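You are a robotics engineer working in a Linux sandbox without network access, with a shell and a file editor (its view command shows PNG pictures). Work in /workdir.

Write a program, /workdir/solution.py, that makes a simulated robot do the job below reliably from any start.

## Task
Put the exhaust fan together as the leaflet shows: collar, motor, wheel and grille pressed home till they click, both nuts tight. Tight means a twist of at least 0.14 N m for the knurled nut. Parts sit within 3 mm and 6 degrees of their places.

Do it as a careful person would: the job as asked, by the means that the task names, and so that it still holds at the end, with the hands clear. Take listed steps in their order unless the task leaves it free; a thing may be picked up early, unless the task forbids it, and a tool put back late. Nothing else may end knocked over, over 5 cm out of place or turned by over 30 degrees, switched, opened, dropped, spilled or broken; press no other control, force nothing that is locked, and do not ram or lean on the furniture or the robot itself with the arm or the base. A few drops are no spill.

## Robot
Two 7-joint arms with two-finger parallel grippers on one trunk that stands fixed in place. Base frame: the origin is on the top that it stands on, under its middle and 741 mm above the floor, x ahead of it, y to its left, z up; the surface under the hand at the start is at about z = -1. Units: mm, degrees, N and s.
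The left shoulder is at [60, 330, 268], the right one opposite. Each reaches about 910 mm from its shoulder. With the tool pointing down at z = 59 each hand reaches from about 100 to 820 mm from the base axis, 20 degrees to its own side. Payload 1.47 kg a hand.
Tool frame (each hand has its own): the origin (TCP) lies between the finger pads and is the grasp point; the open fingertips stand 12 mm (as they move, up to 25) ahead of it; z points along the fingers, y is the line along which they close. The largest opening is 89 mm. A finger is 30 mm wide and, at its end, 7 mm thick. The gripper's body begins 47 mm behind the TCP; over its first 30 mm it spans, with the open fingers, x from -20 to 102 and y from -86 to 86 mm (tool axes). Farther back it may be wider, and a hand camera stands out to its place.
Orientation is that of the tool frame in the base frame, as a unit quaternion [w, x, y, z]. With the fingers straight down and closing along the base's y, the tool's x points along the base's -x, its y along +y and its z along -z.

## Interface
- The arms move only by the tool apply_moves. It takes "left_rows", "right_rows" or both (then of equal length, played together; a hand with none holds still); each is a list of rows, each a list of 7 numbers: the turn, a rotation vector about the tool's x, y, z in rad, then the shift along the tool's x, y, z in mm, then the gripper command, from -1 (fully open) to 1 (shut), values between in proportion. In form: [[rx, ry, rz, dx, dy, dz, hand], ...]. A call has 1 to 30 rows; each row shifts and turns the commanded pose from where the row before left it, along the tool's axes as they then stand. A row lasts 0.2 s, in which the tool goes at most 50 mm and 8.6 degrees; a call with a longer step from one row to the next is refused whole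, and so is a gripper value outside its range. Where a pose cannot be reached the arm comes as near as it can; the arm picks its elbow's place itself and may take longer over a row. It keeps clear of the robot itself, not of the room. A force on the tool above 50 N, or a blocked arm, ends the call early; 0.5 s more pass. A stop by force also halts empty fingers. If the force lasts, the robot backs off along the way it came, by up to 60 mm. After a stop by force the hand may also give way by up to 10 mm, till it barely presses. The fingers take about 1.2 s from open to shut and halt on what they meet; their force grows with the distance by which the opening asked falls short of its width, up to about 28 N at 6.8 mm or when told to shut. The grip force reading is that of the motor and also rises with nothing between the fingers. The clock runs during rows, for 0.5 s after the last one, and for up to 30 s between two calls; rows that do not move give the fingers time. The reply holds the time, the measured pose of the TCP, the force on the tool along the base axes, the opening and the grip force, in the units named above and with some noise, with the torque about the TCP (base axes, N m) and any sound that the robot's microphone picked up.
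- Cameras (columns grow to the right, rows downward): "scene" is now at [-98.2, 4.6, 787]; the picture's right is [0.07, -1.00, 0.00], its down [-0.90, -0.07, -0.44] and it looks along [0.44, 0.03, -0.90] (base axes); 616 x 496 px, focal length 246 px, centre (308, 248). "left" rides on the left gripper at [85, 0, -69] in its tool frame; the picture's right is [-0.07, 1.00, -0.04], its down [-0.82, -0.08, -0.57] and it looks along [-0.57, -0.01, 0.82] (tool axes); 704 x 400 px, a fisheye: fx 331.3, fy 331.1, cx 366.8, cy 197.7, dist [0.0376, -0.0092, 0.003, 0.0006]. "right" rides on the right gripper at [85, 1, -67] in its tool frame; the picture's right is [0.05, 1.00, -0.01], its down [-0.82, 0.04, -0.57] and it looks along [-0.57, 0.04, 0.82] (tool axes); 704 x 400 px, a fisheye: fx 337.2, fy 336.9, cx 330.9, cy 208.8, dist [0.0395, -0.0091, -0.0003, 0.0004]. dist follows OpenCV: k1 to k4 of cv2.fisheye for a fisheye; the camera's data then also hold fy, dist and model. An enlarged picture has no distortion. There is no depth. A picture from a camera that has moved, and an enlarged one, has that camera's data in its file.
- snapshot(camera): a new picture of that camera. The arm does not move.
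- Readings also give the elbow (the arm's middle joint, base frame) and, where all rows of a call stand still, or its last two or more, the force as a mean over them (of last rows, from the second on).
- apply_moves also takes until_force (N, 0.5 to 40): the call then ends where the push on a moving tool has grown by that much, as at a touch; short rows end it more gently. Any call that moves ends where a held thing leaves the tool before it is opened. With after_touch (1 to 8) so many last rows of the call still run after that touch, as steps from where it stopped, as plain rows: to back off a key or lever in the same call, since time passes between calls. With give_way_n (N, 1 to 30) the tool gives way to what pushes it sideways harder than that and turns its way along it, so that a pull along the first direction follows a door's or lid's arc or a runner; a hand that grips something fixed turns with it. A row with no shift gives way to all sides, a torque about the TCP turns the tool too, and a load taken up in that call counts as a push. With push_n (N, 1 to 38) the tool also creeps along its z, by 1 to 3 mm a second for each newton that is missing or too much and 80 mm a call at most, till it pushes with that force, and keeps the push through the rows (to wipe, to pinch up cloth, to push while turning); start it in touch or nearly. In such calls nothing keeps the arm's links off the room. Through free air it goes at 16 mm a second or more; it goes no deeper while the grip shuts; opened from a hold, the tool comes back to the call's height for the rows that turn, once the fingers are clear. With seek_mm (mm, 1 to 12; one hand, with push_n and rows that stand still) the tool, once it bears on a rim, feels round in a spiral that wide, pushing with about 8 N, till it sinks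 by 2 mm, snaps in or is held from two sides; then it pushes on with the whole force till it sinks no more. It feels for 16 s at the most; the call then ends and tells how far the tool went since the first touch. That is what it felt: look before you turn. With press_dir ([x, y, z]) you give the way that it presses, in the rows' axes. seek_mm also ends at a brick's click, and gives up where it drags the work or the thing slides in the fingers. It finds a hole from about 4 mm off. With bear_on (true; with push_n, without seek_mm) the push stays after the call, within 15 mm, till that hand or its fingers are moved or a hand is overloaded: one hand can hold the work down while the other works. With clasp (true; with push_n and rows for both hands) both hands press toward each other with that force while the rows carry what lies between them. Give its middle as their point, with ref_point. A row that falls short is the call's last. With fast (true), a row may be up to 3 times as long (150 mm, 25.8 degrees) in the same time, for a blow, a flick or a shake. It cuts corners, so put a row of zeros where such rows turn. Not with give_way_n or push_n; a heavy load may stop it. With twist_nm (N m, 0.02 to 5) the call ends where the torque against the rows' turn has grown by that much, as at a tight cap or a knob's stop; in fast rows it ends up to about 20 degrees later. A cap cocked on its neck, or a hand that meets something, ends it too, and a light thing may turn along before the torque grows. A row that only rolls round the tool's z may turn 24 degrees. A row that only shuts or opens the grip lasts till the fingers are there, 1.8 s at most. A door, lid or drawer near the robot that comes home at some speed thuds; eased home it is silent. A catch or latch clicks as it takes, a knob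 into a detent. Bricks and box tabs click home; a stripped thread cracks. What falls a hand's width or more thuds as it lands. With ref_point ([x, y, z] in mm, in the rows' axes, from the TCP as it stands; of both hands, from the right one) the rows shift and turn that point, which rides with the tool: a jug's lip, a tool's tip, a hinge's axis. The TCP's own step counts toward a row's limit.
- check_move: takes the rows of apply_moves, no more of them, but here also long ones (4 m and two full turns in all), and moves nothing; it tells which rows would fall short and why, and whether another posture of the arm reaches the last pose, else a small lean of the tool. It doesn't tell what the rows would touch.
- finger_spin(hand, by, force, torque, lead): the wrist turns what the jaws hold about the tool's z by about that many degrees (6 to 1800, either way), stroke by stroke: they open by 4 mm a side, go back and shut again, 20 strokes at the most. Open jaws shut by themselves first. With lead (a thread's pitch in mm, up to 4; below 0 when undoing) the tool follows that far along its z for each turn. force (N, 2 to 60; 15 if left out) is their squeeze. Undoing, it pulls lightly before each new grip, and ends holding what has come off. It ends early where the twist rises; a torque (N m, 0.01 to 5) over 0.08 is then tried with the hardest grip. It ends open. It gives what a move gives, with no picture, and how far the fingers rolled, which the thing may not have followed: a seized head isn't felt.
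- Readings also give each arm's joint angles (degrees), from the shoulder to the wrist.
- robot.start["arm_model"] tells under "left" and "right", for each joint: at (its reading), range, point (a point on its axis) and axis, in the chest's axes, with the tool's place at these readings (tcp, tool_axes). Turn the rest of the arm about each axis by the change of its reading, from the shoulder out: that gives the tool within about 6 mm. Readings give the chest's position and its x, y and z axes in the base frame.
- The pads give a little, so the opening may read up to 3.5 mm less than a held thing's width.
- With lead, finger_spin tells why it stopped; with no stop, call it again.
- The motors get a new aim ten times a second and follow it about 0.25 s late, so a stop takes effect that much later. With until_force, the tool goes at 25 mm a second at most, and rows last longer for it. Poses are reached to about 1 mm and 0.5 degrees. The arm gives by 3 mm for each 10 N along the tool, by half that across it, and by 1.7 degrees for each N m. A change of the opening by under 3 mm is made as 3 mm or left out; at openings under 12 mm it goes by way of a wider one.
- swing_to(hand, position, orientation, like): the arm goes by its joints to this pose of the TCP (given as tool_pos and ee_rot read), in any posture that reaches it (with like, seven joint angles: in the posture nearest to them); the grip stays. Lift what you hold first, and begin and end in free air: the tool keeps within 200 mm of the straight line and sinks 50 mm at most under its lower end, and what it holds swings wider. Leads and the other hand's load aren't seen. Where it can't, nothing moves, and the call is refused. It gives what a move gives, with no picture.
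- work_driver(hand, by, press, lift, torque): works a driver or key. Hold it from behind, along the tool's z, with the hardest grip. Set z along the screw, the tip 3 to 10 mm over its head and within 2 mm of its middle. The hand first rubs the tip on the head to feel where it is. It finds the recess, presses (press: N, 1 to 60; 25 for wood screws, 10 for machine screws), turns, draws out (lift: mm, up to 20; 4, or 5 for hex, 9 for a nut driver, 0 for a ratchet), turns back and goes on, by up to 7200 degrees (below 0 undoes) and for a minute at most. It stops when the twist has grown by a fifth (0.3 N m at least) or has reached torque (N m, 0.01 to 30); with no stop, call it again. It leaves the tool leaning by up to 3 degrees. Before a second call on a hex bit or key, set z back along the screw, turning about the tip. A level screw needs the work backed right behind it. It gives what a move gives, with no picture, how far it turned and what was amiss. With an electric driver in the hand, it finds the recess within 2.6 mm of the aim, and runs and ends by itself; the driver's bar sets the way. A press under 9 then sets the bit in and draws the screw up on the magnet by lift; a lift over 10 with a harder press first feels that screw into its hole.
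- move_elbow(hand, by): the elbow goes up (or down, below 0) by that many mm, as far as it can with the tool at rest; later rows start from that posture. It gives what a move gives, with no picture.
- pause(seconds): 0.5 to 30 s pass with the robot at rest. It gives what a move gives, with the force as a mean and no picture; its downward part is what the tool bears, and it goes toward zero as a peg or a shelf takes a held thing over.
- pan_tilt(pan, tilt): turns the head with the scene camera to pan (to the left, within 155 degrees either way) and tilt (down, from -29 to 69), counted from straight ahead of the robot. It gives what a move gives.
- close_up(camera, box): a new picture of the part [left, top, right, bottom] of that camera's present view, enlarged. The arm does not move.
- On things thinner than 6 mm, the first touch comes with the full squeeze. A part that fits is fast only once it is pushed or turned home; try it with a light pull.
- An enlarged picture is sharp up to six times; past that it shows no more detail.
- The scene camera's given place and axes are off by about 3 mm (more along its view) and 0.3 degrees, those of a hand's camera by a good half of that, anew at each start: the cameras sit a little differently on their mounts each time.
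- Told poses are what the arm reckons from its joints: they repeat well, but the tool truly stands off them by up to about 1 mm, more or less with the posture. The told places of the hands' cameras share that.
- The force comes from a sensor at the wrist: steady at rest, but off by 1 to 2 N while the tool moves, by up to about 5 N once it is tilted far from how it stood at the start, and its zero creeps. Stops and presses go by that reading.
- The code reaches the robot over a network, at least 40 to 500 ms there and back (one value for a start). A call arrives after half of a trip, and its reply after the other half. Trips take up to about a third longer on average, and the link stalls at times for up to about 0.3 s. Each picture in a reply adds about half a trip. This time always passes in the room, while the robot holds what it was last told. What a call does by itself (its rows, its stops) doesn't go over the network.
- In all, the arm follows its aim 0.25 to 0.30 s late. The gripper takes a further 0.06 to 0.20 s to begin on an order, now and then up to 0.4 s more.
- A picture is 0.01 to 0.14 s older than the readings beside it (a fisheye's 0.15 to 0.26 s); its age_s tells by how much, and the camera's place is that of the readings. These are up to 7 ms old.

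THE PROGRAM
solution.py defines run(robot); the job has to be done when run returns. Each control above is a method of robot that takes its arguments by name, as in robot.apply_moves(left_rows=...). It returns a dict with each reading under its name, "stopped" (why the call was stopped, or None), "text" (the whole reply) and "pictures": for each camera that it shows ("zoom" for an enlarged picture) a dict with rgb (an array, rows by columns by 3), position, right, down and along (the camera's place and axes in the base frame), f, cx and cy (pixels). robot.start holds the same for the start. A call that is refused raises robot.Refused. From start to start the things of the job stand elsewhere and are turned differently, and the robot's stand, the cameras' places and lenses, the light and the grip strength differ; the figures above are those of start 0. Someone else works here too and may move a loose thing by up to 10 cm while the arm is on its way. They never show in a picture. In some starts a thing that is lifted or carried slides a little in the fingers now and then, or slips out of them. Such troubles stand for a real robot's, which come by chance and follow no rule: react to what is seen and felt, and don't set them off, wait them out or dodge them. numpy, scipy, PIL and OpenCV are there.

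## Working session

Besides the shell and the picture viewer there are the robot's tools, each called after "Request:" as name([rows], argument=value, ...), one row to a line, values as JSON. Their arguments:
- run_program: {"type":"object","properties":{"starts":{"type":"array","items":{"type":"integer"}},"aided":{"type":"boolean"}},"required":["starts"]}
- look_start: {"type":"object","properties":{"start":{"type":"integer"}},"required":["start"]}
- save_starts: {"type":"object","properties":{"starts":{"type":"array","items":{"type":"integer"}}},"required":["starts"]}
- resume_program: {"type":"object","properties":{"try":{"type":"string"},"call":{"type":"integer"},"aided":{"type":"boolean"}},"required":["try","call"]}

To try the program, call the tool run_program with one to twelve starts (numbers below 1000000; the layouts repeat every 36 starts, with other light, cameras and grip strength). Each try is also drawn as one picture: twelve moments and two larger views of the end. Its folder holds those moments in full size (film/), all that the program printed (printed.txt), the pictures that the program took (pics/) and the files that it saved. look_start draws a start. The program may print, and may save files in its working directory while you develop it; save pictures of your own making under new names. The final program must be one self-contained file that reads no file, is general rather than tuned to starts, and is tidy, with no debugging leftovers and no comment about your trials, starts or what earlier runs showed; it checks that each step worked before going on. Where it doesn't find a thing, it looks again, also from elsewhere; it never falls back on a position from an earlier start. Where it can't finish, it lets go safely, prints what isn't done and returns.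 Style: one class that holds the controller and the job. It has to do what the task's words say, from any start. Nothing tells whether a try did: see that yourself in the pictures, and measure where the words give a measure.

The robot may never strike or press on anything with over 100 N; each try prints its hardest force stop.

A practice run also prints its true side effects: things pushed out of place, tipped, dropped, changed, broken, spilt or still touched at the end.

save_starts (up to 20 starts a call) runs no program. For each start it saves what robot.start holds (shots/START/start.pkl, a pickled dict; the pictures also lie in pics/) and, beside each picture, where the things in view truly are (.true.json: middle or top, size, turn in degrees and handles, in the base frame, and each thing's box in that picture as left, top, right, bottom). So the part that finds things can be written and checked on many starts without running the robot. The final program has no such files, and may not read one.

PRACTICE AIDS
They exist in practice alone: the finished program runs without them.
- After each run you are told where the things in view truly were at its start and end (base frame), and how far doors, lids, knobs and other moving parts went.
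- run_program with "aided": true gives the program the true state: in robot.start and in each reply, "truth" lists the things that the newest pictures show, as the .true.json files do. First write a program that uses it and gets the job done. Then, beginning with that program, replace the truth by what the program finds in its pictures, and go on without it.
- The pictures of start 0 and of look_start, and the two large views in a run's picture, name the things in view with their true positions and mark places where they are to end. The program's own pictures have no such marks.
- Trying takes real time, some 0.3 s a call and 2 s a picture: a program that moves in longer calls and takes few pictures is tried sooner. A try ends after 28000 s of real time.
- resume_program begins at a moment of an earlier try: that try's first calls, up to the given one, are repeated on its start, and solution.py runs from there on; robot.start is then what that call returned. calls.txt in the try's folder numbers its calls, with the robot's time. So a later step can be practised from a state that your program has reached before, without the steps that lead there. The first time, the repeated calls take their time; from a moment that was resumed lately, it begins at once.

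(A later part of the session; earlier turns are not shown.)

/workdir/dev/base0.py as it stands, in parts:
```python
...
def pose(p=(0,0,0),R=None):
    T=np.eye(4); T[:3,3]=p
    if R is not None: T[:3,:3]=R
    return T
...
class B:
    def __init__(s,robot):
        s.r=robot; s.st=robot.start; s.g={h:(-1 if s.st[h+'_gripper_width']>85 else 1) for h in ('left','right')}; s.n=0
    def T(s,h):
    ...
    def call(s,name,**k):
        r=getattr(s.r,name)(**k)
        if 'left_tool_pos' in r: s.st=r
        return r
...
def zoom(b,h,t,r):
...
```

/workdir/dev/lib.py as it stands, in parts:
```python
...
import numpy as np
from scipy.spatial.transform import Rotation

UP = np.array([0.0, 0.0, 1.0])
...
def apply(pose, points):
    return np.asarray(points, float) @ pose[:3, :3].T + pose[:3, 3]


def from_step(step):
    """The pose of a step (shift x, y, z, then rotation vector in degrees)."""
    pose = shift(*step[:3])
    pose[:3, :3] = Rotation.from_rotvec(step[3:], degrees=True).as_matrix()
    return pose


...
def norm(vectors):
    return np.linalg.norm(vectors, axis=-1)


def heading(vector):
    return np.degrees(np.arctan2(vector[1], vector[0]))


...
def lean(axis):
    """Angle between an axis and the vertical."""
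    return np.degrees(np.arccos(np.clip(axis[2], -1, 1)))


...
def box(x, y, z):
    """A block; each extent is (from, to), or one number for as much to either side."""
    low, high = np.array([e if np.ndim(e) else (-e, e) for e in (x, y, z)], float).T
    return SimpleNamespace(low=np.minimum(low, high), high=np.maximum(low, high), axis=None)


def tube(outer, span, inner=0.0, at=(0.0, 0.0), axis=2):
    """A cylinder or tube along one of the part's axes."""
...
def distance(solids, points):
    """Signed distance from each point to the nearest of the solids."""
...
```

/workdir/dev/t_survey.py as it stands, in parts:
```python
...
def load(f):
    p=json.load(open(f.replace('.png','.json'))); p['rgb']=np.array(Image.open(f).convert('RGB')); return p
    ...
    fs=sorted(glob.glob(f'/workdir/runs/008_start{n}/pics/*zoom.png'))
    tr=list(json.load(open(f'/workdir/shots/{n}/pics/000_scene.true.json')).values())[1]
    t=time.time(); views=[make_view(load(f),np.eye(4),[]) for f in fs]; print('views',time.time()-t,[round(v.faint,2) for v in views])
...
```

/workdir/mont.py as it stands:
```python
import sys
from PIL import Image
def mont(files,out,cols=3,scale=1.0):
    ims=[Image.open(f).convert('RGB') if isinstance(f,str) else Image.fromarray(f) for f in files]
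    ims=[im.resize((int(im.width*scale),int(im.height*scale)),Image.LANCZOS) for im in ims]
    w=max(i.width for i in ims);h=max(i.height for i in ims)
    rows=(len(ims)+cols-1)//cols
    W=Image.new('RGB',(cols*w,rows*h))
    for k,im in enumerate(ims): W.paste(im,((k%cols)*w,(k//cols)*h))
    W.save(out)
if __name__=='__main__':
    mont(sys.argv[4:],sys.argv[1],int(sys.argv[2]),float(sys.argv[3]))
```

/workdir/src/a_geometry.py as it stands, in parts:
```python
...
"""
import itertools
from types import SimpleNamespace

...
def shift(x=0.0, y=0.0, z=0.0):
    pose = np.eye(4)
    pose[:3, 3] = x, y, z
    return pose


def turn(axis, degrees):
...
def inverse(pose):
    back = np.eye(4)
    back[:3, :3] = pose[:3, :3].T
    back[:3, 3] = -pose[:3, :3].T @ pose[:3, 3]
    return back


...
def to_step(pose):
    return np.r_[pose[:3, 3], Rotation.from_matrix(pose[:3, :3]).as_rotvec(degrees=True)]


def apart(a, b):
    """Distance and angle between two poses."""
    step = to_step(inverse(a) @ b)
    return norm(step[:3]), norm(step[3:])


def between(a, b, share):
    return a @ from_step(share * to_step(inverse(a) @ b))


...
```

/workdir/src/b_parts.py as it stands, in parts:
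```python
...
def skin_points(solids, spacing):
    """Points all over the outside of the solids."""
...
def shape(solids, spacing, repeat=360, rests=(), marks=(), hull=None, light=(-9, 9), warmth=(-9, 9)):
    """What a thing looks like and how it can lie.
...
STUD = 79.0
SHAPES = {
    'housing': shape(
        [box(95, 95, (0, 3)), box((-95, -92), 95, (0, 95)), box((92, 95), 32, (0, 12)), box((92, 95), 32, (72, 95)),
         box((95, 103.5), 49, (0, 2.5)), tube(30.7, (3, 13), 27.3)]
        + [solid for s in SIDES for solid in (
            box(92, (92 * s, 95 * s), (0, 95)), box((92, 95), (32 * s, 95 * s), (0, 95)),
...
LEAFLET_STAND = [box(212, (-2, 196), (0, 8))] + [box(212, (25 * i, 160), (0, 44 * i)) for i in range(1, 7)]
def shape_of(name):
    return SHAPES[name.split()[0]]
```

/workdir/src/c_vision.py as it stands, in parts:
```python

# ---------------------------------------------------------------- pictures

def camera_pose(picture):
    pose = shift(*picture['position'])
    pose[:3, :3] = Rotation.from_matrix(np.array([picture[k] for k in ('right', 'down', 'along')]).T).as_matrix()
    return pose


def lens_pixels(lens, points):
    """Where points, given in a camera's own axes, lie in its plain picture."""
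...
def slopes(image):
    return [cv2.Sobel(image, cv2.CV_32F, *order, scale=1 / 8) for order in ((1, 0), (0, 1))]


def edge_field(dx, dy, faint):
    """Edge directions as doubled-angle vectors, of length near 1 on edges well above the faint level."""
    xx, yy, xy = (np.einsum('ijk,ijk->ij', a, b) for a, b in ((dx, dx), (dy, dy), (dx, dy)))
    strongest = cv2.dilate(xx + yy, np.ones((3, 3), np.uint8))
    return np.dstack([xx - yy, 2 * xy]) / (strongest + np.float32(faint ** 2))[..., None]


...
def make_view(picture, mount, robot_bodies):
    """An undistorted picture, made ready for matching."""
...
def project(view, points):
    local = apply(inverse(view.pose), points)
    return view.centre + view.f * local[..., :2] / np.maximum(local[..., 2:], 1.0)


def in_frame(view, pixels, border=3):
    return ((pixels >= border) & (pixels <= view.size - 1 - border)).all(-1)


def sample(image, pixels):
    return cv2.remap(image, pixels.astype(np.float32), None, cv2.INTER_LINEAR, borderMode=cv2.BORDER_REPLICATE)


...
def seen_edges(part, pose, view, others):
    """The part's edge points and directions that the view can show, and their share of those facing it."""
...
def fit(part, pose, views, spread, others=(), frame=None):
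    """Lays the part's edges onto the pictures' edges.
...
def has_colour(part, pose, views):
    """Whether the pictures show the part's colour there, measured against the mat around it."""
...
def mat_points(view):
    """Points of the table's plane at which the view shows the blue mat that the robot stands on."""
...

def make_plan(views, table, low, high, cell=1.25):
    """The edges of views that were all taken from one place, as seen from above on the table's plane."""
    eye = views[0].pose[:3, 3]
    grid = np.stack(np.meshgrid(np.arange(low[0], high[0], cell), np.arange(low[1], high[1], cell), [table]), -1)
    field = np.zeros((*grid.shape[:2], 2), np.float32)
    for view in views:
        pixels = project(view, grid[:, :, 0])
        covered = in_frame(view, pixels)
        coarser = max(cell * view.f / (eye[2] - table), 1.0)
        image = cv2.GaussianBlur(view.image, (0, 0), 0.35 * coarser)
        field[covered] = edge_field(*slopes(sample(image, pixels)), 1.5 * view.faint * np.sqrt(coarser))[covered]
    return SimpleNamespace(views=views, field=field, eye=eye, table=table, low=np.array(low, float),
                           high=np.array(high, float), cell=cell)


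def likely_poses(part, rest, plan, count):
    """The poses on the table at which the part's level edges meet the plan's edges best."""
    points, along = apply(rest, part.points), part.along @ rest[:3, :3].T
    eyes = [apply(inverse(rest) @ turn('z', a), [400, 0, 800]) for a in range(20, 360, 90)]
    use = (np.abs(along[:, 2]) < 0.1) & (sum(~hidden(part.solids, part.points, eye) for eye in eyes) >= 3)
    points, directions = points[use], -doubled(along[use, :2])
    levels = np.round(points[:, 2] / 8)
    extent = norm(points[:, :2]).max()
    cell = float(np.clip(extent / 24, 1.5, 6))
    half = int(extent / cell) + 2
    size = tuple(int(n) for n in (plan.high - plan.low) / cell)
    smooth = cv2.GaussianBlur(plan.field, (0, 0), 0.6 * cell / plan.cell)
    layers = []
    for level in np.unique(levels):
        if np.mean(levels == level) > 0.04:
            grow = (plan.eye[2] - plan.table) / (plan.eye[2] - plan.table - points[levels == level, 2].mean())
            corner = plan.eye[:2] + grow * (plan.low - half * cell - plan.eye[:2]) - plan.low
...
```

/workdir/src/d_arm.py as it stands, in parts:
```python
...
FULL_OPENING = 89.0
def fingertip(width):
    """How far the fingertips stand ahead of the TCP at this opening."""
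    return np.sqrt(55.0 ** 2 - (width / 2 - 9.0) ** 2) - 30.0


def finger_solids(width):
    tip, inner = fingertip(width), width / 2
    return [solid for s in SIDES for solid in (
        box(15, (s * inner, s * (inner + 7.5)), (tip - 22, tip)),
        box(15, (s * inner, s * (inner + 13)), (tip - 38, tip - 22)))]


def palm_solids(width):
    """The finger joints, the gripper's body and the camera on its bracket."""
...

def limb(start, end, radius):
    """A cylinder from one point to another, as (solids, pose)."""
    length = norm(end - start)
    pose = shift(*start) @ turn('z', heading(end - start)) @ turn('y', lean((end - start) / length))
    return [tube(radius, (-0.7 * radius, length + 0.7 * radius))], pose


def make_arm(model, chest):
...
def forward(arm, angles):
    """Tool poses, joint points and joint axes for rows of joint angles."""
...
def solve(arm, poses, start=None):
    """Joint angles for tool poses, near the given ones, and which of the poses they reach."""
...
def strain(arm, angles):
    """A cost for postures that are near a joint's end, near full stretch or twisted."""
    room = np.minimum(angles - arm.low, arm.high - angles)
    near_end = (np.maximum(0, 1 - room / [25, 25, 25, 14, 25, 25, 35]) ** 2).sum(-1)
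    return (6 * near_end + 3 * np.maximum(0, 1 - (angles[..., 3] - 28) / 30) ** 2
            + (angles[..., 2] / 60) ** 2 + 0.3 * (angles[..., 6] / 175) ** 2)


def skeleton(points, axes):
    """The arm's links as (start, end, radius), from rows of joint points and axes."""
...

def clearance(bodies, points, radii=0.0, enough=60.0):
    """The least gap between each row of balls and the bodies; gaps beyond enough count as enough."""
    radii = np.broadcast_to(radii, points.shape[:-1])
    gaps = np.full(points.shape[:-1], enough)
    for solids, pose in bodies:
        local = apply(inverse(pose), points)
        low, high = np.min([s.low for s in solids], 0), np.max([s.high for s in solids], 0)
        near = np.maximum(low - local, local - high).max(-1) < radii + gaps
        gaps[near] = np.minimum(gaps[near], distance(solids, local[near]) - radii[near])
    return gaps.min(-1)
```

```bash
cd /workdir && python3 - <<'EOF'
s=open('src/c_vision.py').read()
a=s.index("def make_plan(views"); b=s.index("def likely_poses")
s=s[:a]+'''def make_plan(views, table, low, high, cell=1.25):
    """The edges of views that were all taken from one place, as seen from above on the table's plane."""
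    eye = views[0].pose[:3, 3]
    grid = np.stack(np.meshgrid(np.arange(low[0], high[0], cell), np.arange(low[1], high[1], cell), [table]), -1)
    field = np.zeros((*grid.shape[:2], 2), np.float32)
    for view in views:
        pixels = project(view, grid[:, :, 0])
        covered = in_frame(view, pixels)
        coarser = max(cell * view.f / (eye[2] - table), 1.0)
        image = cv2.GaussianBlur(view.image, (0, 0), 0.35 * coarser)
        field[covered] = edge_field(*slopes(sample(image, pixels)), 1.5 * view.faint * np.sqrt(coarser))[covered]
    return SimpleNamespace(views=views, field=field, eye=eye, table=table, low=np.array(low, float),
                           high=np.array(high, float), cell=cell)


def blank_out(plan, points):
    """Takes the edges of a known thing, given by points on its skin, out of the plan."""
    rays = points - plan.eye
    cells = (plan.eye[:2] + rays[:, :2] * (plan.table - plan.eye[2]) / np.minimum(rays[:, 2:], -1) - plan.low) / plan.cell
    cv2.fillConvexPoly(plan.field, cv2.convexHull(np.clip(cells, -9000, 9000).astype(np.int32)), 0)


'''+s[b:]
s=s.replace("def likely_poses(part, rest, plan, count):","def likely_poses(part, rest, plan, count=150):").replace("np.clip(extent / 24, 1.5, 6)","np.clip(extent / 18, 1.5, 7)")
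open('src/c_vision.py','w').write(s)
s=open('src/a_geometry.py').read()
s=s.replace("import itertools\n","import functools\nimport itertools\n")
open('src/a_geometry.py','w').write(s)
s=open('src/d_arm.py').read()
s=s.replace('''def limb(start''','''@functools.cache
def hand_balls(width):
    """Points all over the hand and their radii."""
    fingers, palm = skin_points(finger_solids(width), 10), skin_points(palm_solids(width), 26)
    return np.r_[fingers, palm], np.r_[np.zeros(len(fingers)), np.full(len(palm), 6.0)]


def limb(start''')
s=s.replace('''def clearance(bodies''','''def arm_balls(links):
    """Balls along the links, and their radii."""
    shares = np.linspace(0, 1, 7)[:, None]
    return (np.concatenate([a[:, None] + shares * (b - a)[:, None] for a, b, _ in links], 1),
            np.repeat([radius for _, _, radius in links], len(shares)))


def carried(tools, points):
    """Where points of the tool frame lie at each of the tool poses."""
    return points @ tools[:, :3, :3].transpose(0, 2, 1) + tools[:, None, :3, 3]


def clearance(bodies''')
open('src/d_arm.py','w').write(s)
EOF
cat > solution.py <<'EOF'
EOF
cat src/[a-d]_*.py > solution.py; cat >> solution.py <<'EOF'
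def run(robot):
    st=robot.start; chest=shift(*st['chest position'])
    def sw(h,T):
        arm=make_arm(st['arm_model'][h],chest)
        q,ok=solve(arm,[T]); x,y,z,w=Rotation.from_matrix(T[:3,:3]).as_quat()
        try: r=robot.swing_to(hand=h,position=T[:3,3].tolist(),orientation=[w,x,y,z],like=q[0].tolist()); print(r['clock'],r[h+'_joint angles'],q.round(),r['stopped']); return r
        except robot.Refused as e: print('REF',e)
    for h,s in (('left',1),('right',-1)): r=sw(h,shift(60,330*s,560)@turn('z',20*s)@shift(340)@turn('x',180))
    h='left'; arm=make_arm(st['arm_model'][h],chest)
    def T(r): 
        q=r[h+'_ee_rot']; M=shift(*r[h+'_tool_pos']); M[:3,:3]=Rotation.from_quat([*q[1:],q[0]]).as_matrix(); return M
    def go(r,G):
        q,ok=solve(arm,[G]); q0=np.array(r[h+'_joint angles']); path=forward(arm,np.linspace(q0,q[0],int(np.abs(q-q0).max()/14)+2))[0][1:]
        rows=[];at=T(r)
        for p in path:
            d,a=apart(at,p); n=int(max(d/48,a/8.4))+1; s0=at
            for i in range(n):
                nx=between(s0,p,(i+1)/n); e=to_step(inverse(at)@nx); rows.append([*np.radians(e[3:]).tolist(),*e[:3].tolist(),-1]); at=nx
        rows+=[[0]*6+[-1]]*2
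        for i in range(0,len(rows),30): r=robot.apply_moves(left_rows=rows[i:i+30])
        print(ok,len(rows),r['clock'],r[h+'_joint angles'],q.round(),np.round(apart(T(r),G),2),r['stopped'],r['text'].split('\n')[:1]); return r
    r=go(r,shift(260,260,330)@turn('z',50)@turn('x',180)@turn('y',-40))
    robot.close_up(camera=h,box=[150,0,550,400])
    r=go(r,shift(500,0,330)@turn('z',0)@turn('x',180)@turn('y',-30))
    robot.close_up(camera=h,box=[100,0,600,400])
    for G in (shift(170,97,150)@turn('z',80)@turn('x',180),shift(600,300,60)@turn('z',-150)@turn('x',180),shift(55,473,100)@turn('z',-20)@turn('x',180)@turn('y',-45),shift(700,100,100)@turn('z',160)@turn('x',180)@turn('y',-50),shift(350,100,100)@turn('z',50)@turn('x',180)@turn('y',45),shift(400,300,100)@turn('x',180)):
        r=go(r,shift(z=150)@G)
EOF
```

```text
(no output)
```

Request:
run_program(starts=[16])

```text
start 16: the program ran to its end; ended at 62 s after 15 calls; force stops 0; side effects: none; picture: runs/009_start16/film.png
truly, at the start (base frame, mm): fan housing middle [667.0, 52.0, 44.0], turned -96.0 degrees; damper flap middle [177.0, 158.0, 43.0], turned 126.0 degrees; inlet plate middle [178.0, -74.0, 2.0], turned -82.0 degrees; duct collar middle [316.0, 172.0, 25.0], turned 119.0 degrees; fan motor middle [686.0, -134.0, 19.0], turned 174.0 degrees; blower wheel middle [865.0, 276.0, 14.0], turned 158.0 degrees; knurled nut middle [366.0, 34.0, -1.0], turned -75.0 degrees; knurled nut middle [500.0, 86.0, -1.0], turned -55.0 degrees; fan grille middle [911.0, -136.0, 19.0], turned 175.0 degrees; leaflet middle [535.0, -332.0, 123.0], turned 178.0 degrees; slotted block middle [176.0, 159.0, 9.0], turned 126.0 degrees
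truly, at the end (base frame, mm): fan housing middle [667.0, 52.0, 44.0], turned -96.0 degrees; damper flap middle [177.0, 158.0, 43.0], turned 126.0 degrees; inlet plate middle [178.0, -74.0, 2.0], turned -82.0 degrees; duct collar middle [316.0, 172.0, 25.0], turned 119.0 degrees; fan motor middle [686.0, -134.0, 19.0], turned 174.0 degrees; blower wheel middle [865.0, 276.0, 14.0], turned 158.0 degrees; knurled nut middle [366.0, 34.0, -1.0], turned -75.0 degrees; knurled nut middle [500.0, 86.0, -1.0], turned -55.0 degrees; fan grille middle [911.0, -136.0, 19.0], turned 175.0 degrees; slotted block middle [176.0, 159.0, 9.0], turned 126.0 degrees
3.8 [-15.5, -8.6, -3.5, 68.0, -0.8, 120.5, 0.6] [[-20.  -8.  -0.  68.  -0. 121.  -0.]] None
7.5 [-19.1, -8.6, -0.7, 68.0, -0.2, 120.5, 0.1] [[-20.  -9.  -0.  68.   0. 121.   0.]] None
[ True] 12 10.6 [-20.8, -32.4, 6.9, 132.4, 26.9, 112.5, 37.0] [[-11. -32.  -0. 133.  25. 110.  41.]] [1.75 0.28] None ['clock: 10.6']
[False] 32 19.0 [16.2, 0.4, 47.7, 151.1, 172.5, 55.1, 172.0] [[ 43.   1.  20. 151. 172.  56. 172.]] [304.94 133.42] None ['clock: 19.0']
[ True] 30 26.1 [16.1, -54.7, 30.3, 140.3, 24.6, 90.3, 114.6] [[ 65. -45.   0. 142.  -0.  83. 145.]] [2.06 0.46] None ['clock: 26.1']
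[ True] 40 35.6 [19.5, 14.8, -18.4, 101.8, 5.2, 64.1, -150.5] [[   3.   14.   -0.  102.   -0.   64. -147.]] [2.38 0.17] None ['clock: 35.6']
[ True] 22 41.8 [-82.0, -85.4, 42.4, 164.5, 0.1, 92.8, -101.9] [[-24. -63.   1. 164. -31. 112. -47.]] [21.87  6.8 ] None ['clock: 41.8']
[ True] 42 51.7 [-94.4, -81.0, 80.8, 108.7, 116.2, 61.4, 127.4] [[ 22.  18.  -1. 115.   9.  -4. 172.]] [2.41 0.18] None ['clock: 51.7']
[ True] 29 58.8 [-28.0, -61.9, 72.9, 133.2, 13.8, 68.3, 78.9] [[ 63. -10.   0. 131. -41.  83. 127.]] [1.14 0.34] None ['clock: 58.8']
[ True] 14 62.3 [-13.4, -26.6, 15.9, 137.6, 7.5, 68.5, -1.9] [[  5. -26.  -0. 138.  -0.  68.   5.]] [1.32 0.38] None ['clock: 62.3']
```

```bash
cd /workdir/dev && cat > t1.py <<'EOF'
from t_survey import *
ims=[]
mast=shape([tube(52,(0,60)),box((-40,45),22,(60,330))],4)
for f in sorted(glob.glob('/workdir/runs/009_start16/pics/*zoom.png')):
    v=make_view(load(f),np.eye(4),[]); im=v.rgb.copy()
    for z in range(0,800,100):
        for x in (-200,-100,0,100):
            u=project(v,np.array([x,0,z])); cv2.circle(im,tuple(u.astype(int)),3,(255,0,0) if x else (0,255,0),-1)
    ims.append(im)
fs=sorted(glob.glob('/workdir/runs/009_start16/film/*'));print(fs)
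mont(ims+[fs[1]],'/workdir/v/a.png',3,.9)
EOF
python3 t1.py
```

```text
['/workdir/runs/009_start16/film/00_0s.png', '/workdir/runs/009_start16/film/01_7s.png', '/workdir/runs/009_start16/film/02_7s.png', '/workdir/runs/009_start16/film/03_18s.png', '/workdir/runs/009_start16/film/04_26s.png', '/workdir/runs/009_start16/film/05_33s.png', '/workdir/runs/009_start16/film/06_33s.png', '/workdir/runs/009_start16/film/07_42s.png', '/workdir/runs/009_start16/film/08_49s.png', '/workdir/runs/009_start16/film/09_59s.png', '/workdir/runs/009_start16/film/10_59s.png', '/workdir/runs/009_start16/film/11_62s.png']
```

View /workdir/v/a.png

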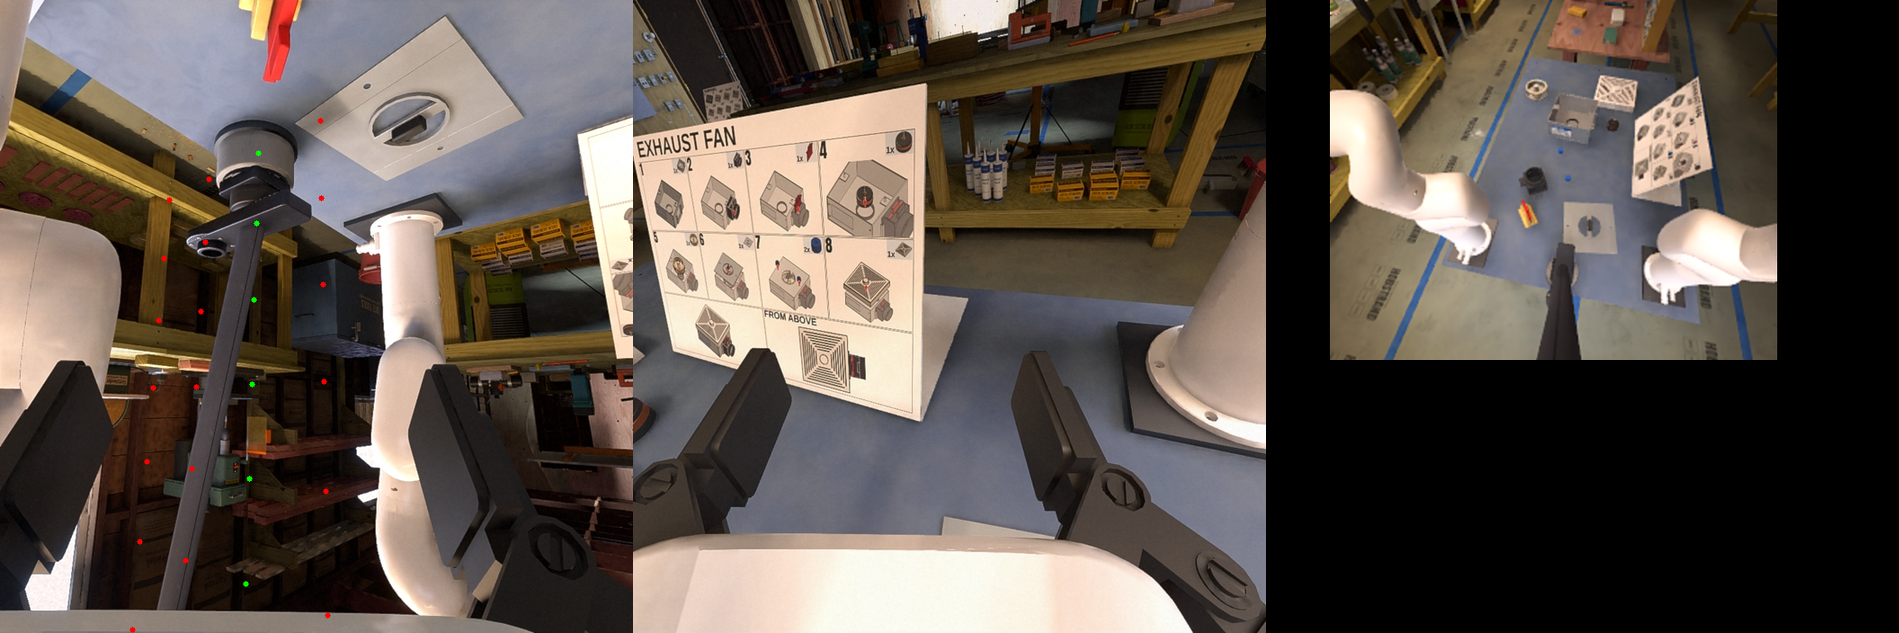

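```bash
cd /workdir
cat >> src/b_parts.py <<'EOF'


def handle(point, width, depth, axes):
    """A place to grip: the jaws close through the point along one of the axes, with the tips depth below it."""
    return SimpleNamespace(point=np.array(point, float), width=width, depth=depth, axes=np.array(axes, float))


ALONG_X, ALONG_Y = [(1, 0, 0), (-1, 0, 0)], [(0, 1, 0), (0, -1, 0)]
AROUND_Z = [turn('z', angle)[:3, 0] for angle in range(0, 360, 15)]
AROUND_X = [turn('x', angle)[:3, 1] for angle in range(0, 360, 15)]

# A part is fitted by its first handle; the others serve to bring it near or to stand it up.
HANDLES = {
    'collar': [handle((42, 0, 93), 7.6, 12, ALONG_X), handle((31, 0, 53), 77.8, 14, ALONG_Y),
               handle((60, 0, 39), 75.8, 12, AROUND_X)],
    'flap': [handle((0, 0, 81), 7.6, 9, ALONG_X)],
    'motor': [handle((0, 0, 45), 8, 11, AROUND_Z), handle((0, 0, 20), 53, 14, AROUND_Z)],
    'wheel': [handle((0, 0, 38), 24, 14, AROUND_Z)],
    'plate': [handle((0, 0, 17), 13.4, 8, ALONG_X), handle((0, 0, 17), 39.4, 8, ALONG_Y)],
    'nut': [handle((0, 0, 11), 23, 7.5, AROUND_Z)],
    'grille': [handle((0, 0, 50), 36, 10, AROUND_Z)],
}


def seat(x, z, entry, clear):
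    """A part's place in the housing, and how high above it the part first touches and may pass sideways."""
    return SimpleNamespace(pose=shift(x, 0, z), entry=entry, clear=clear)


SEATS = {
    'collar': seat(95.7, 2.5, 57.5, 115),
    'flap': seat(117.7, 14.3, 66.2, 105),
    'motor': seat(0, 3, 10, 120),
    'wheel': seat(0, 36, 23, 85),
    'plate': seat(0, 95, 12, 35),
    'nut 1': seat(STUD, 97, 10, 40),
    'nut 2': seat(-STUD, 97, 10, 40),
    'grille': seat(0, 85, 12, 55),
}


def holds(name, pose, table):
    """The ways to grip a part that lies at this pose, each with the tool's pose in the part's frame."""
    found = []
    for number, place in enumerate(HANDLES[name.split()[0]]):
        point = apply(pose, place.point)
        opening = min(place.width + 22, FULL_OPENING)
        for axis, tilt in itertools.product(place.axes @ pose[:3, :3].T, range(-60, 61, 15)):
            if abs(axis[2]) > 0.25:
                continue
            depth, aside = min(place.depth, point[2] - table - 1.5), -7 * np.sign(tilt)
            depth = min(depth, (depth - 8 * abs(np.sin(np.radians(tilt)))) / np.cos(np.radians(tilt)))
            tool = (inverse(pose) @ shift(*point) @ turn('z', heading(axis) + 90) @ turn('x', 90 + lean(axis))
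                    @ turn('y', tilt) @ shift(-aside, 0, depth - fingertip(place.width)))
            if distance(shape_of(name).hull, apply(tool, hand_balls(opening)[0])).min() > 1:
                found.append(SimpleNamespace(tool=tool, width=place.width, opening=opening, tilt=tilt,
                                             point=place.point, fits=number == 0 and lean(-tool[:3, 2]) < 6))
    return found
EOF
cat >> src/d_arm.py <<'EOF'


MAST = [([tube(58, (-10, 62)), box((-118, 68), 24, (55, 104))], np.eye(4)),
        limb(np.array([-12.0, 0, 100]), np.array([-125.0, 0, 730]), 20)]
ARM_BASE = [box(80, 80, (-15, 0)), tube(64, (0, 15)), tube(50, (0, 200)), tube(85, (200, 320)),
            box((-125, 0), 30, (0, 80))]
EOF
cat > src/e_job.py <<'EOF'


# ---------------------------------------------------------------- the controller and the job

HANDS = ('left', 'right')
THINGS = ('leaflet', 'housing', 'grille', 'plate', 'wheel', 'collar', 'block', 'motor', 'nut 1', 'nut 2')
LEVEL = 0.05


class FanAssembly:
    """Finds the parts and fits them in the leaflet's order. A step that goes wrong raises RuntimeError."""

    def __init__(self, robot):
        self.robot = robot
        self.state = robot.start
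        chest = shift(*self.state['chest position'])
        chest[:3, :3] = np.transpose(self.state['chest axes'])
        self.arms = {hand: make_arm(self.state['arm_model'][hand], chest) for hand in HANDS}
        self.homes = {hand: solve(arm, [shift(*arm.shoulder[:2], 560) @ turn('z', 20 * np.sign(arm.shoulder[1]))
                                        @ shift(340) @ turn('x', 180)])[0][0] for hand, arm in self.arms.items()}
        self.lenses = dict(self.state['pictures'])
        self.mounts = {hand: inverse(self.tool(hand)) @ camera_pose(self.lenses[hand]) for hand in HANDS}
        self.trims = {}
        self.openings = {hand: FULL_OPENING for hand in HANDS}
        self.table = -5.0
        self.mat = np.zeros((0, 2), np.float32)
        self.poses = {}
        self.fitted = []
        self.load = None
        self.heard = ''

    # ------------------------------------------------------------ readings and moves

    def tool(self, hand):
        pose = shift(*self.state[hand + '_tool_pos'])
        pose[:3, :3] = Rotation.from_quat(self.state[hand + '_ee_rot'], scalar_first=True).as_matrix()
        return pose

    def angles(self, hand):
        return np.array(self.state[hand + '_joint angles'])

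    def width(self, hand):
        return self.state[hand + '_gripper_width']

    def call(self, control, **arguments):
        try:
            reply = getattr(self.robot, control)(**arguments)
        except self.robot.Refused as refusal:
            raise RuntimeError(f'{control} was refused: {refusal}') from refusal
        if 'left_tool_pos' in reply:
            self.state = reply
        self.heard += reply['text'].lower()
        return reply

    def play(self, hand, steps, **options):
        """Sends steps of the tool as rows; tells why they were stopped, if they were."""
        jaws = 1 - 2 * float(np.clip(self.openings[hand], 0, FULL_OPENING)) / FULL_OPENING
        rows = [[*np.radians(step[3:]).tolist(), *step[:3].tolist(), jaws] for step in steps]
        for first in range(0, len(rows), 30):
            stopped = self.call('apply_moves', **{hand + '_rows': rows[first:first + 30]}, **options)['stopped']
            if stopped:
                return stopped
        return None

    def move(self, hand, *poses, stride=25.0, **options):
        """Takes the tool along straight lines through the poses."""
        track = [self.tool(hand)]
        for pose in poses:
            start = track[-1]
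            far, turned = apart(start, pose)
            count = int(max(far / stride, turned / 8)) + 1
            track += [between(start, pose, (i + 1) / count) for i in range(count)]
        return self.play(hand, [to_step(inverse(a) @ b) for a, b in zip(track, track[1:] + track[-1:])], **options)

    def grip(self, hand, opening):
        self.openings[hand] = opening
        self.play(hand, np.zeros((1, 6)))
        return self.width(hand)

    def swing(self, hand, angles, pose=None):
        pose = forward(self.arms[hand], angles[None])[0][0] if pose is None else pose
        reply = self.call('swing_to', hand=hand, position=pose[:3, 3].tolist(), like=angles.tolist(),
                          orientation=Rotation.from_matrix(pose[:3, :3]).as_quat(scalar_first=True).tolist())
        if reply['stopped']:
            raise RuntimeError(f'the {hand} arm was stopped on its way: {reply["stopped"]}')

    # ------------------------------------------------------------ room to move

    def limbs(self, hand):
        _, points, axes = forward(self.arms[hand], self.angles(hand)[None])
        return [limb(a[0], b[0], radius) for a, b, radius in skeleton(points, axes)]

    def stands(self):
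        return MAST + [(ARM_BASE, shift(*arm.shoulder[:2])) for arm in self.arms.values()]

    def place_of(self, name):
        if name in self.fitted:
            return self.poses['housing'] @ SEATS[name].pose
        if self.load and self.load.name == name:
            return self.tool(self.load.hand) @ inverse(self.load.tool)
        return self.poses[name]

    def things(self, *left_out):
        return [(shape_of(name).hull, self.place_of(name)) for name in self.poses if name not in left_out]

    def obstacles(self, *left_out):
        found = self.things(*left_out)
        if 'leaflet' in self.poses:
            found.append((LEAFLET_STAND, self.poses['leaflet'] @ turn('x', -60)))
        return found

    def gaps(self, hand, postures, opening, left_out=(), load=None):
        """For each posture, the least gap that arm, hand and load leave to things and to the robot."""
        arm, other = self.arms[hand], HANDS[1 - HANDS.index(hand)]
        tools, points, axes = forward(arm, postures)
        around = self.obstacles(*left_out) + self.limbs(other)
        around.append((finger_solids(FULL_OPENING) + palm_solids(FULL_OPENING), self.tool(other)))
        balls, radii = hand_balls(round(opening))
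        if load is not None:
            balls, radii = np.r_[balls, load], np.r_[radii, np.zeros(len(load))]
        table = [box(3000, 3000, (-500, 0))], shift(z=self.table)
        return np.minimum.reduce([clearance(around + self.stands(), carried(tools, balls), radii),
                                  clearance([table], carried(tools, balls[radii > 0]), 6),
                                  clearance(around + MAST + [table], *arm_balls(skeleton(points, axes)))])

    def rate(self, hand, tools, opening, back, left_out, load=None):
        """A cost for bringing the tool to each pose from so far behind it; infinite where it cannot be done."""
        arm, tools = self.arms[hand], np.array(tools)
        there, reached = solve(arm, tools)
        behind, reached_behind = solve(arm, tools @ shift(z=-back), there)
        costs = np.where(reached & reached_behind, np.maximum(strain(arm, there), strain(arm, behind)), np.inf)
        least = np.full(len(tools), np.inf)
        for share in (0, 0.3, 0.6, 1):
            good = np.isfinite(costs) & (least > 3)
            if good.any():
                postures = (there + share * (behind - there))[good]
                least[good] = np.minimum(least[good], self.gaps(hand, postures, opening, left_out, load))
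        return np.where(least > 3, costs + 3 * np.maximum(0, 1 - least / 30) ** 2, np.inf)

    def route(self, hand, goal):
        """Postures that lead to the goal, drawn up toward the home posture as far as the things ask for."""
        arm, start = self.arms[hand], self.angles(hand)
        left_out, load = (), None
        if self.load and self.load.hand == hand:
            left_out, load = [self.load.name], apply(inverse(self.load.tool), shape_of(self.load.name).skin)
        ends = forward(arm, np.array([start, goal]))[0][:, :3, 3]
        at_ends = self.gaps(hand, np.array([start, goal]), self.width(hand), left_out, load)
        options = []
        for share in (0, 0.1, 0.2, 0.35, 0.5, 0.75, 1):
            first, last = (q + share * (self.homes[hand] - q) * [0, 1, 0, 1, 1, 1, 0] for q in (start, goal))
            legs = int(abs((goal - start)[[0, 2]].sum()) / 60) + 1
            stops = [start, *np.linspace(first, last, legs + 1), goal] if share else np.linspace(start, goal, legs + 1)
            path = np.concatenate([np.linspace(a, b, int(np.abs((b - a) / [1, 1, 1, 1, 2, 2, 4]).max() / 2) + 2)
                                   for a, b in zip(stops, stops[1:])])
            away = norm(forward(arm, path)[0][:, None, :3, 3] - ends)
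            wanted = np.minimum(20, (0.7 * at_ends - 2 + 0.1 * away).min(1))
            spare = (self.gaps(hand, path, self.width(hand), left_out, load) - wanted).min()
            options.append((spare, share, stops[1:]))
            if spare >= 0:
                break
        spare, _, stops = max(options)
        if spare < -12:
            raise RuntimeError(f'there is no free way for the {hand} arm')
        return stops

    def park(self, hand):
        if np.abs(self.angles(hand) - self.homes[hand]).max() > 12:
            for stop in self.route(hand, self.homes[hand]):
                self.swing(hand, stop)

    def travel(self, hand, pose, then=None):
        """Takes the tool to the pose, in a posture from which it can go on to the pose then."""
        self.park(HANDS[1 - HANDS.index(hand)])
        arm = self.arms[hand]
        goal, reached = solve(arm, [pose], None if then is None else solve(arm, [then])[0])
        if not reached[0]:
            raise RuntimeError(f'the {hand} arm does not reach')
        for stop in self.route(hand, goal[0])[:-1]:
            self.swing(hand, stop)
        self.swing(hand, goal[0], pose)

    # ------------------------------------------------------------ looking

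    def zoom(self, camera, low, high):
        size = self.lenses[camera]['rgb'].shape[1::-1]
        low = np.clip(low, 0, np.subtract(size, 40))
        picture = self.call('close_up', camera=camera,
                            box=[int(v) for v in (*low, *np.clip(high, low + 40, size))])['pictures']['zoom']
        bodies = self.stands()
        for hand in HANDS:
            palm = palm_solids(self.width(hand))
            bodies += self.limbs(hand)[:3] if hand == camera else self.limbs(hand)
            bodies.append((finger_solids(self.width(hand)) + (palm[:2] + palm[4:] if hand == camera else palm),
                           self.tool(hand)))
        return make_view(picture, self.trims.get(camera, np.eye(4)), bodies)

    def pixels(self, camera, points):
        eye = self.tool(camera) @ self.mounts[camera] if camera in HANDS else camera_pose(self.lenses[camera])
        return lens_pixels(self.lenses[camera], apply(inverse(eye), points))

    def look(self, camera, *names, margin=15):
        """An enlarged view of the things."""
        pixels = self.pixels(camera, np.concatenate([apply(self.place_of(n), shape_of(n).skin) for n in names]))
        if camera in HANDS:
            middle = np.array([self.lenses[camera]['cx'], self.lenses[camera]['cy']])
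            pixels = np.clip(pixels, middle - [235, 200], middle + [235, 130])
        return self.zoom(camera, pixels.min(0) - margin, pixels.max(0) + margin)

    def on_mat(self, points, margin):
        """Which points lie at least margin inside the mat's edges."""
        middle, size, angle = cv2.minAreaRect(self.mat)
        local = apply(turn('z', -angle) @ shift(*np.negative(middle)), points)[..., :2]
        return (np.abs(local) < np.divide(size, 2) - margin).all(-1)

    def scene_views(self, pan):
        """Enlarged views of all of the mat that the head sees in that direction."""
        self.call('pan_tilt', pan=pan, tilt=62)
        self.call('pause', seconds=0.5)
        self.lenses['scene'] = self.call('snapshot', camera='scene')['pictures']['scene']
        shown = mat_points(make_view(self.lenses['scene'], np.eye(4), []))
        if not len(shown):
            return []
        self.mat = np.r_[self.mat, shown]
        pixels = self.pixels('scene', np.concatenate([np.c_[shown, np.full(len(shown), z)] for z in (0, 80)]))
        low, tile = pixels.min(0), np.ptp(pixels, axis=0) / (3, 2)
        return [self.zoom('scene', low + tile * at - 3, low + tile * at + tile + 3) for at in np.ndindex(3, 2)]

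    def wide_view(self, hand):
        middle = self.lenses[hand]['cx']
        return self.zoom(hand, (middle - 200, 0), (middle + 200, 380))

    def rests_of(self, name):
        rests = shape_of(name).rests
        return rests[1:2] if name in ('collar', 'leaflet') else rests[:1]

    def search(self, names, outlooks):
        """Looks for the things in groups of views, each group taken from one place."""
        corners = cv2.boxPoints(cv2.minAreaRect(self.mat))
        plans = [make_plan(views, self.table, corners.min(0) - 150, corners.max(0) + 150) for views in outlooks if views]
        for name in names:
            part, others, best = shape_of(name), self.things(), None
            for plan in plans:
                for known in self.poses:
                    blank_out(plan, apply(self.place_of(known), shape_of(known).skin))
                for rest in self.rests_of(name):
                    likely = (pose for pose in likely_poses(part, rest, plan)
                              if self.on_mat(apply(pose, part.middle), 0)
                              and clearance(others + self.stands(), apply(pose, part.skin)) > -9
                              and has_colour(part, pose, plan.views))
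                    for pose in itertools.islice(likely, 4):
                        found = fit(part, pose, plan.views, (4, 4, 3, LEVEL, LEVEL, 4), others)
                        found.merit = found.score * min(1, 0.5 + found.seen)
                        best = found if best is None or found.merit > best.merit else best
            self.note('search', name, best)
            if best and best.merit > 0.45:
                self.poses[name] = best.pose

    def note(self, *what):
        pass

    def survey(self):
        for hand in HANDS:
            self.swing(hand, self.homes[hand])
        outlooks = [self.scene_views(0), *([self.wide_view(hand)] for hand in HANDS)]
        self.search(THINGS, outlooks)
        self.poses['flap'] = self.poses['block'] @ shift(z=8)

    def measure(self, name, view, spread):
        """Where the view shows a thing that stands on the table."""
        found = fit(shape_of(name), self.place_of(name), [view], spread, self.things(name))
        self.note('measure', name, found, view)
        return found

    def calibrate(self, hand):
        """Learns how the hand's camera sits on its bracket, from views of the housing from all sides."""
        part, arm = SHAPES['housing'], self.arms[hand]
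        bearing = heading(self.poses['housing'][:3, 3] - arm.shoulder)
        sightings = []
        for roll in (-115, 0, 115):
            self.travel(hand, shift(*self.poses['housing'][:3, 3] + 220 * UP) @ turn('z', bearing + roll) @ turn('x', 180))
            self.call('pause', seconds=0.5)
            view = self.look(hand, 'housing')
            found = self.measure('housing', view, (4, 4, 4, 0.4, 0.4, 2))
            self.poses['housing'] = found.pose
            points = seen_edges(part, found.pose, view, [])[0][::10]
            sightings.append((view, points, project(view, apply(found.pose, points))))
        self.trims[hand], self.poses['housing'] = mount_error(sightings, self.poses['housing'])
        self.table = self.poses['housing'][2, 3]
        self.note('trim', to_step(self.trims[hand]), to_step(self.poses['housing']))

    # ------------------------------------------------------------ choosing how to take a part

    def ways_to_take(self, name, pose, fitting_only=False):
        """The hands and holds that can take the part at this pose, the easiest first."""
        ways = []
        choices = [hold for hold in holds(name, pose, self.table) if hold.fits or not fitting_only]
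        for hand, opening in itertools.product(HANDS, {hold.opening for hold in choices}):
            group = [hold for hold in choices if hold.opening == opening]
            costs = self.rate(hand, [pose @ hold.tool for hold in group], opening, 70, [name])
            ways += [SimpleNamespace(**vars(hold), name=name, hand=hand, cost=cost + (hold.tilt / 60) ** 2)
                     for hold, cost in zip(group, costs) if np.isfinite(cost)]
        return sorted(ways, key=lambda way: way.cost)

    def best_seat(self, way):
        """The cost and the pose in the housing of the easiest among a part's equal places, held that way."""
        part, place = shape_of(way.name), SEATS[way.name]
        seats = [place.pose @ turn('z', angle) for angle in range(0, 360, part.repeat or 30)]
        costs = self.rate(way.hand, [self.poses['housing'] @ pose @ way.tool for pose in seats], way.opening,
                          place.clear, ['housing', way.name, *self.fitted], apply(inverse(way.tool), part.skin))
        return costs.min(), seats[np.argmin(costs)]

    def direct_way(self, name, pose):
        """The easiest way to take the part and fit it without putting it down, if there is one."""
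        ways = self.ways_to_take(name, pose, fitting_only=True)
        ways = [way for hand in HANDS for way in [w for w in ways if w.hand == hand][:2]]
        for way in ways:
            way.cost += 1.5 * self.best_seat(way)[0]
        return min((way for way in ways if np.isfinite(way.cost)), key=lambda way: way.cost, default=None)

    def free_spots(self, name, hands):
        """Free places on the mat that the hands reach well, the best first."""
        radius = shape_of(name).radius
        ticks = np.arange(-900.0, 900.0, 20.0)
        spots = np.stack(np.meshgrid(ticks, ticks, [self.table]), -1).reshape(-1, 3)
        spots = spots[self.on_mat(spots, radius + 30)]
        room = clearance(self.obstacles(name) + self.stands(), spots[:, None], enough=300.0) - radius
        costs = (norm(spots - self.poses[name][:3, 3]) / 500 + 6 * np.maximum(0, 1 - room / 80) ** 2
                 + sum(((norm(spots[:, :2] - self.arms[hand].shoulder[:2]) - 430) / 170) ** 4 for hand in hands))
        costs[room < 8] = np.inf
        while np.isfinite(costs).any():
            spot = spots[np.argmin(costs)]
            costs[norm(spots - spot) < 90] = np.inf
            yield spot

    def relay_way(self, name):
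        """A way to take the part and a better pose to put it down at: upright if it can be, else as it lies."""
        part, pose = shape_of(name), self.poses[name]
        ways = self.ways_to_take(name, pose)
        upright = [hold for hold in holds(name, np.eye(4), -99) if hold.fits][:2]
        fitter = min(HANDS, key=lambda hand: min(
            self.best_seat(SimpleNamespace(**vars(hold), name=name, hand=hand))[0] for hold in upright))
        as_it_lies = min(part.rests, key=lambda rest: lean((pose @ inverse(rest))[:3, 2]))
        for rest in (part.rests[0], as_it_lies):
            suited = [way for way in ways if lean(-(rest @ way.tool)[:3, 2]) < 62 and abs((rest @ way.tool)[2, 1]) < 0.1]
            options = []
            for hand in HANDS:
                chosen = [way for way in suited if way.hand == hand][:3]
                for spot in itertools.islice(self.free_spots(name, {hand, fitter}), 6 if chosen else 0):
                    targets = [shift(*spot) @ turn('z', yaw) @ rest for yaw in range(0, 360, 30)]
                    rated = [(way.cost + cost, way, target) for way in chosen for target, cost in zip(
                        targets, self.rate(hand, [t @ way.tool for t in targets], way.opening, 70, [name]))]
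                    before = len(options)
                    for cost, way, target in sorted(rated, key=lambda entry: entry[0])[:3]:
                        onward = self.direct_way(name, target) if rest is part.rests[0] else SimpleNamespace(cost=0)
                        if np.isfinite(cost) and onward:
                            options.append((cost + onward.cost, way, target))
                    if len(options) > before:
                        break
            if options:
                return min(options, key=lambda option: option[0])[1:]
        raise RuntimeError(f'no hand can take the {name} where it lies')

    # ------------------------------------------------------------ handling parts

    def pick(self, way):
        name, hand = way.name, way.hand
        if hand not in self.trims:
            self.calibrate(hand)
        self.grip(hand, FULL_OPENING)
        self.travel(hand, self.poses[name] @ way.tool @ shift(z=-70), then=self.poses[name] @ way.tool)
        self.call('pause', seconds=0.5)
        found = self.measure(name, self.look(hand, name, margin=25), (4, 4, 3, 1, 1, 4))
        self.poses[name] = found.pose
        tool = found.pose @ way.tool
        self.openings[hand] = way.opening
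        self.move(hand, tool @ shift(z=-45), stride=6)
        if self.move(hand, tool, until_force=8):
            raise RuntimeError(f'the fingers met something on their way to the {name}')
        if abs(self.grip(hand, 0) - way.width + 1.5) > 3.5:
            raise RuntimeError(f'the fingers missed the {name}')
        way.tool = inverse(found.pose) @ self.tool(hand)
        self.load = way
        self.move(hand, shift(z=55) @ tool, stride=12)

    def measure_load(self, view):
        """Learns from the view how the part sits in the fingers."""
        name, tool = self.load.name, self.tool(self.load.hand)
        found = fit(shape_of(name), self.place_of(name), [view], (2, 1, 1.5, 0.7, 2, 1.5),
                    frame=tool @ shift(z=15))
        self.note('load', name, found, view)
        self.load.tool = inverse(found.pose) @ tool

    def put_down(self, pose):
        name, hand = self.load.name, self.load.hand
        self.travel(hand, shift(z=40) @ pose @ self.load.tool, then=pose @ self.load.tool)
        self.call('pause', seconds=0.5)
        self.measure_load(self.look(hand, name))
        self.move(hand, shift(z=8) @ pose @ self.load.tool)
        self.move(hand, shift(z=-5) @ pose @ self.load.tool, stride=1.5, until_force=3)
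        self.let_go(self.load.opening)

    def let_go(self, opening):
        name, hand = self.load.name, self.load.hand
        self.poses[name], self.load = self.place_of(name), None
        self.grip(hand, opening)
        self.move(hand, self.tool(hand) @ shift(z=-70), stride=15)

    def fetch(self, name):
        for _ in range(3):
            way = self.direct_way(name, self.poses[name])
            if way:
                return self.pick(way)
            way, target = self.relay_way(name)
            self.pick(way)
            self.put_down(target)
        raise RuntimeError(f'the {name} cannot be taken so that it fits')

    def line_up(self, name):
        hand, place = self.load.hand, SEATS[name]
        seat_pose = self.best_seat(self.load)[1]

        def over(height, out=0.0):
            return self.poses['housing'] @ shift(out, 0, height) @ seat_pose @ self.load.tool

        self.travel(hand, over(place.clear), then=over(0))
        self.call('pause', seconds=0.5)
        self.measure_load(self.look(hand, name))
        if name not in ('plate', 'grille'):
            self.poses['housing'] = self.measure('housing', self.look(hand, 'housing'), (2, 2, 1, LEVEL, LEVEL, 1)).pose
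        return over
EOF
cat >> src/c_vision.py <<'EOF'


def mount_error(sightings, pose):
    """The correction of a camera's pose, and the pose of a level thing, that bring its sightings to agree.

    Each sighting is a view, points of the thing and the pixels where that view shows them.
    """
    level = shift(*pose[:3, 3]) @ turn('z', heading(pose[:3, 0]))
    spread = np.array([2, 2, 2, 0.3, 0.3, 0.3, 9, 9, 9, 0.15, 0.15, 2])

    def misses(steps):
        parts = [steps / spread]
        for view, points, pixels in sightings:
            moved = view.pose @ inverse(view.pose @ from_step(steps[:6])) @ level @ from_step(steps[6:])
            parts.append((project(view, apply(moved, points)) - pixels).ravel())
        return np.concatenate(parts)

    steps = least_squares(misses, np.zeros(12)).x
    return from_step(steps[:6]), level @ from_step(steps[6:])
EOF
sed -i 's/^from scipy.spatial.transform/from scipy.optimize import least_squares\nfrom scipy.spatial.transform/' src/a_geometry.py
cat > src/f_run.py <<'EOF'


def run(robot):
    FanAssembly(robot).run()
EOF
cat > dev/offline.py <<'EOF'
import sys,json,glob,pickle,time
sys.path.insert(0,'/workdir')
exec(compile(''.join(open(f).read() for f in sorted(glob.glob('/workdir/src/[a-e]_*.py'))),'/workdir/dev/lib.py','exec'))
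open('/workdir/dev/lib.py','w').write(''.join(open(f).read() for f in sorted(glob.glob('/workdir/src/[a-e]_*.py'))))
from PIL import Image
from mont import mont
np.set_printoptions(precision=2,suppress=True,linewidth=200)
def load(f):
    p=json.load(open(f.replace('.png','.json'))); p['rgb']=np.array(Image.open(f).convert('RGB')); return p
TN={'fan housing':'housing','duct collar':'collar','damper flap':'flap','slotted block':'block','fan motor':'motor','blower wheel':'wheel','inlet plate':'plate','knurled nut':'nut','fan grille':'grille','leaflet':'leaflet'}
def truth_poses(tr):
    P={};k=0
    table=min(t['foot_top_z'][0] for t in tr if t['name'] in TN)
    for t in tr:
        n=TN.get(t['name'])
        if not n: continue
        if n=='nut': k+=1; n=f'nut {k}'
        b=shift(*t['centre'][:2],table)@turn('z',t['yaw']); s=shape_of(n)
        P[n]=b@{'housing':shift(-4),'collar':turn('z',180)@SHAPES['collar'].rests[1],'leaflet':shift(0,-22)@SHAPES['leaflet'].rests[1],'flap':shift(z=8)}.get(n,np.eye(4))
    if 'flap' in P: P['block']=P['flap']@shift(z=-8)
    return P,table
def fake(n):
    st=pickle.load(open(f'/workdir/shots/{n}/start.pkl','rb'))
    job=FanAssembly(SimpleNamespace(start=st))
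    tr=list(json.load(open(f'/workdir/shots/{n}/pics/000_scene.true.json')).values())[1]
    job.mat=mat_points(make_view(st['pictures']['scene'],np.eye(4),[]))
    job.state=dict(st)
    for h in HANDS:
        job.state[h+'_joint angles']=job.homes[h]; T=forward(job.arms[h],job.homes[h][None])[0][0]
        job.state[h+'_tool_pos']=T[:3,3]; job.state[h+'_ee_rot']=Rotation.from_matrix(T[:3,:3]).as_quat(scalar_first=True)
    return job,*truth_poses(tr)
def draw(view,items,k=1,others=()):
    im=cv2.resize(view.rgb,None,fx=k,fy=k,interpolation=cv2.INTER_CUBIC)
    for part,pose in items:
        pts,_,_=seen_edges(part,pose,view,others)
        for u,v in (project(view,apply(pose,pts))+.5)*k-.5: 
            im[int(round(v)),int(round(u))]=(0,255,0)
    return im
EOF
cat > dev/t_plan.py <<'EOF'
from offline import *
for n in sys.argv[1:]:
    job,P,job.table=fake(n) if False else (None,None,None) if False else (lambda r:r)(fake(n))
    job.poses=P; out=[]; t=time.time()
    for name in SEATS:
        if name not in P: out.append(name+':?'); continue
        s=''
        try:
            for _ in range(3):
                w=job.direct_way(name,P[name])
                if w: s+=f'{w.hand[0]}{w.cost:.1f}'; break
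                w,tg=job.relay_way(name); s+=f'{w.hand[0]}({w.width:.0f},{w.tilt}){w.cost:.1f}>'; P[name]=tg
            else: s+='LOOP'
        except RuntimeError as e: s+='FAIL'
        job.fitted.append(name); out.append(name[:3]+':'+s)
    print(n,' '.join(out),f'{time.time()-t:.0f}s',flush=True)
EOF
sed -i 's/job,P,job.table=.*/job,P,table=fake(n); job.table=table/' dev/t_plan.py
cd dev && python3 t_plan.py 0 1 2 3
```

```text
0 col:l(76,-45)0.6>l0.6 fla:l1.6 mot:l0.0 whe:l0.0 pla:l0.0 nut:l0.0 nut:r0.0 gri:l0.0 4s
1 col:l(76,0)0.0>r(76,-45)1.0>l0.1 fla:r1.8 mot:r0.0 whe:r0.7 pla:r0.2 nut:FAIL nut:l(23,-15)7.5>r0.0 gri:l0.0 16s
2 col:l(76,-30)0.3>l0.1 fla:l0.1 mot:FAIL whe:r2.5 pla:r0.1 nut:l0.0 nut:r1.8 gri:l0.0 5s
3 col:l(76,-45)0.6>r0.5 fla:r(8,-15)0.1>r0.1 mot:l1.4 whe:l0.2 pla:FAIL nut:r0.0 nut:l0.0 gri:FAIL 22s
```

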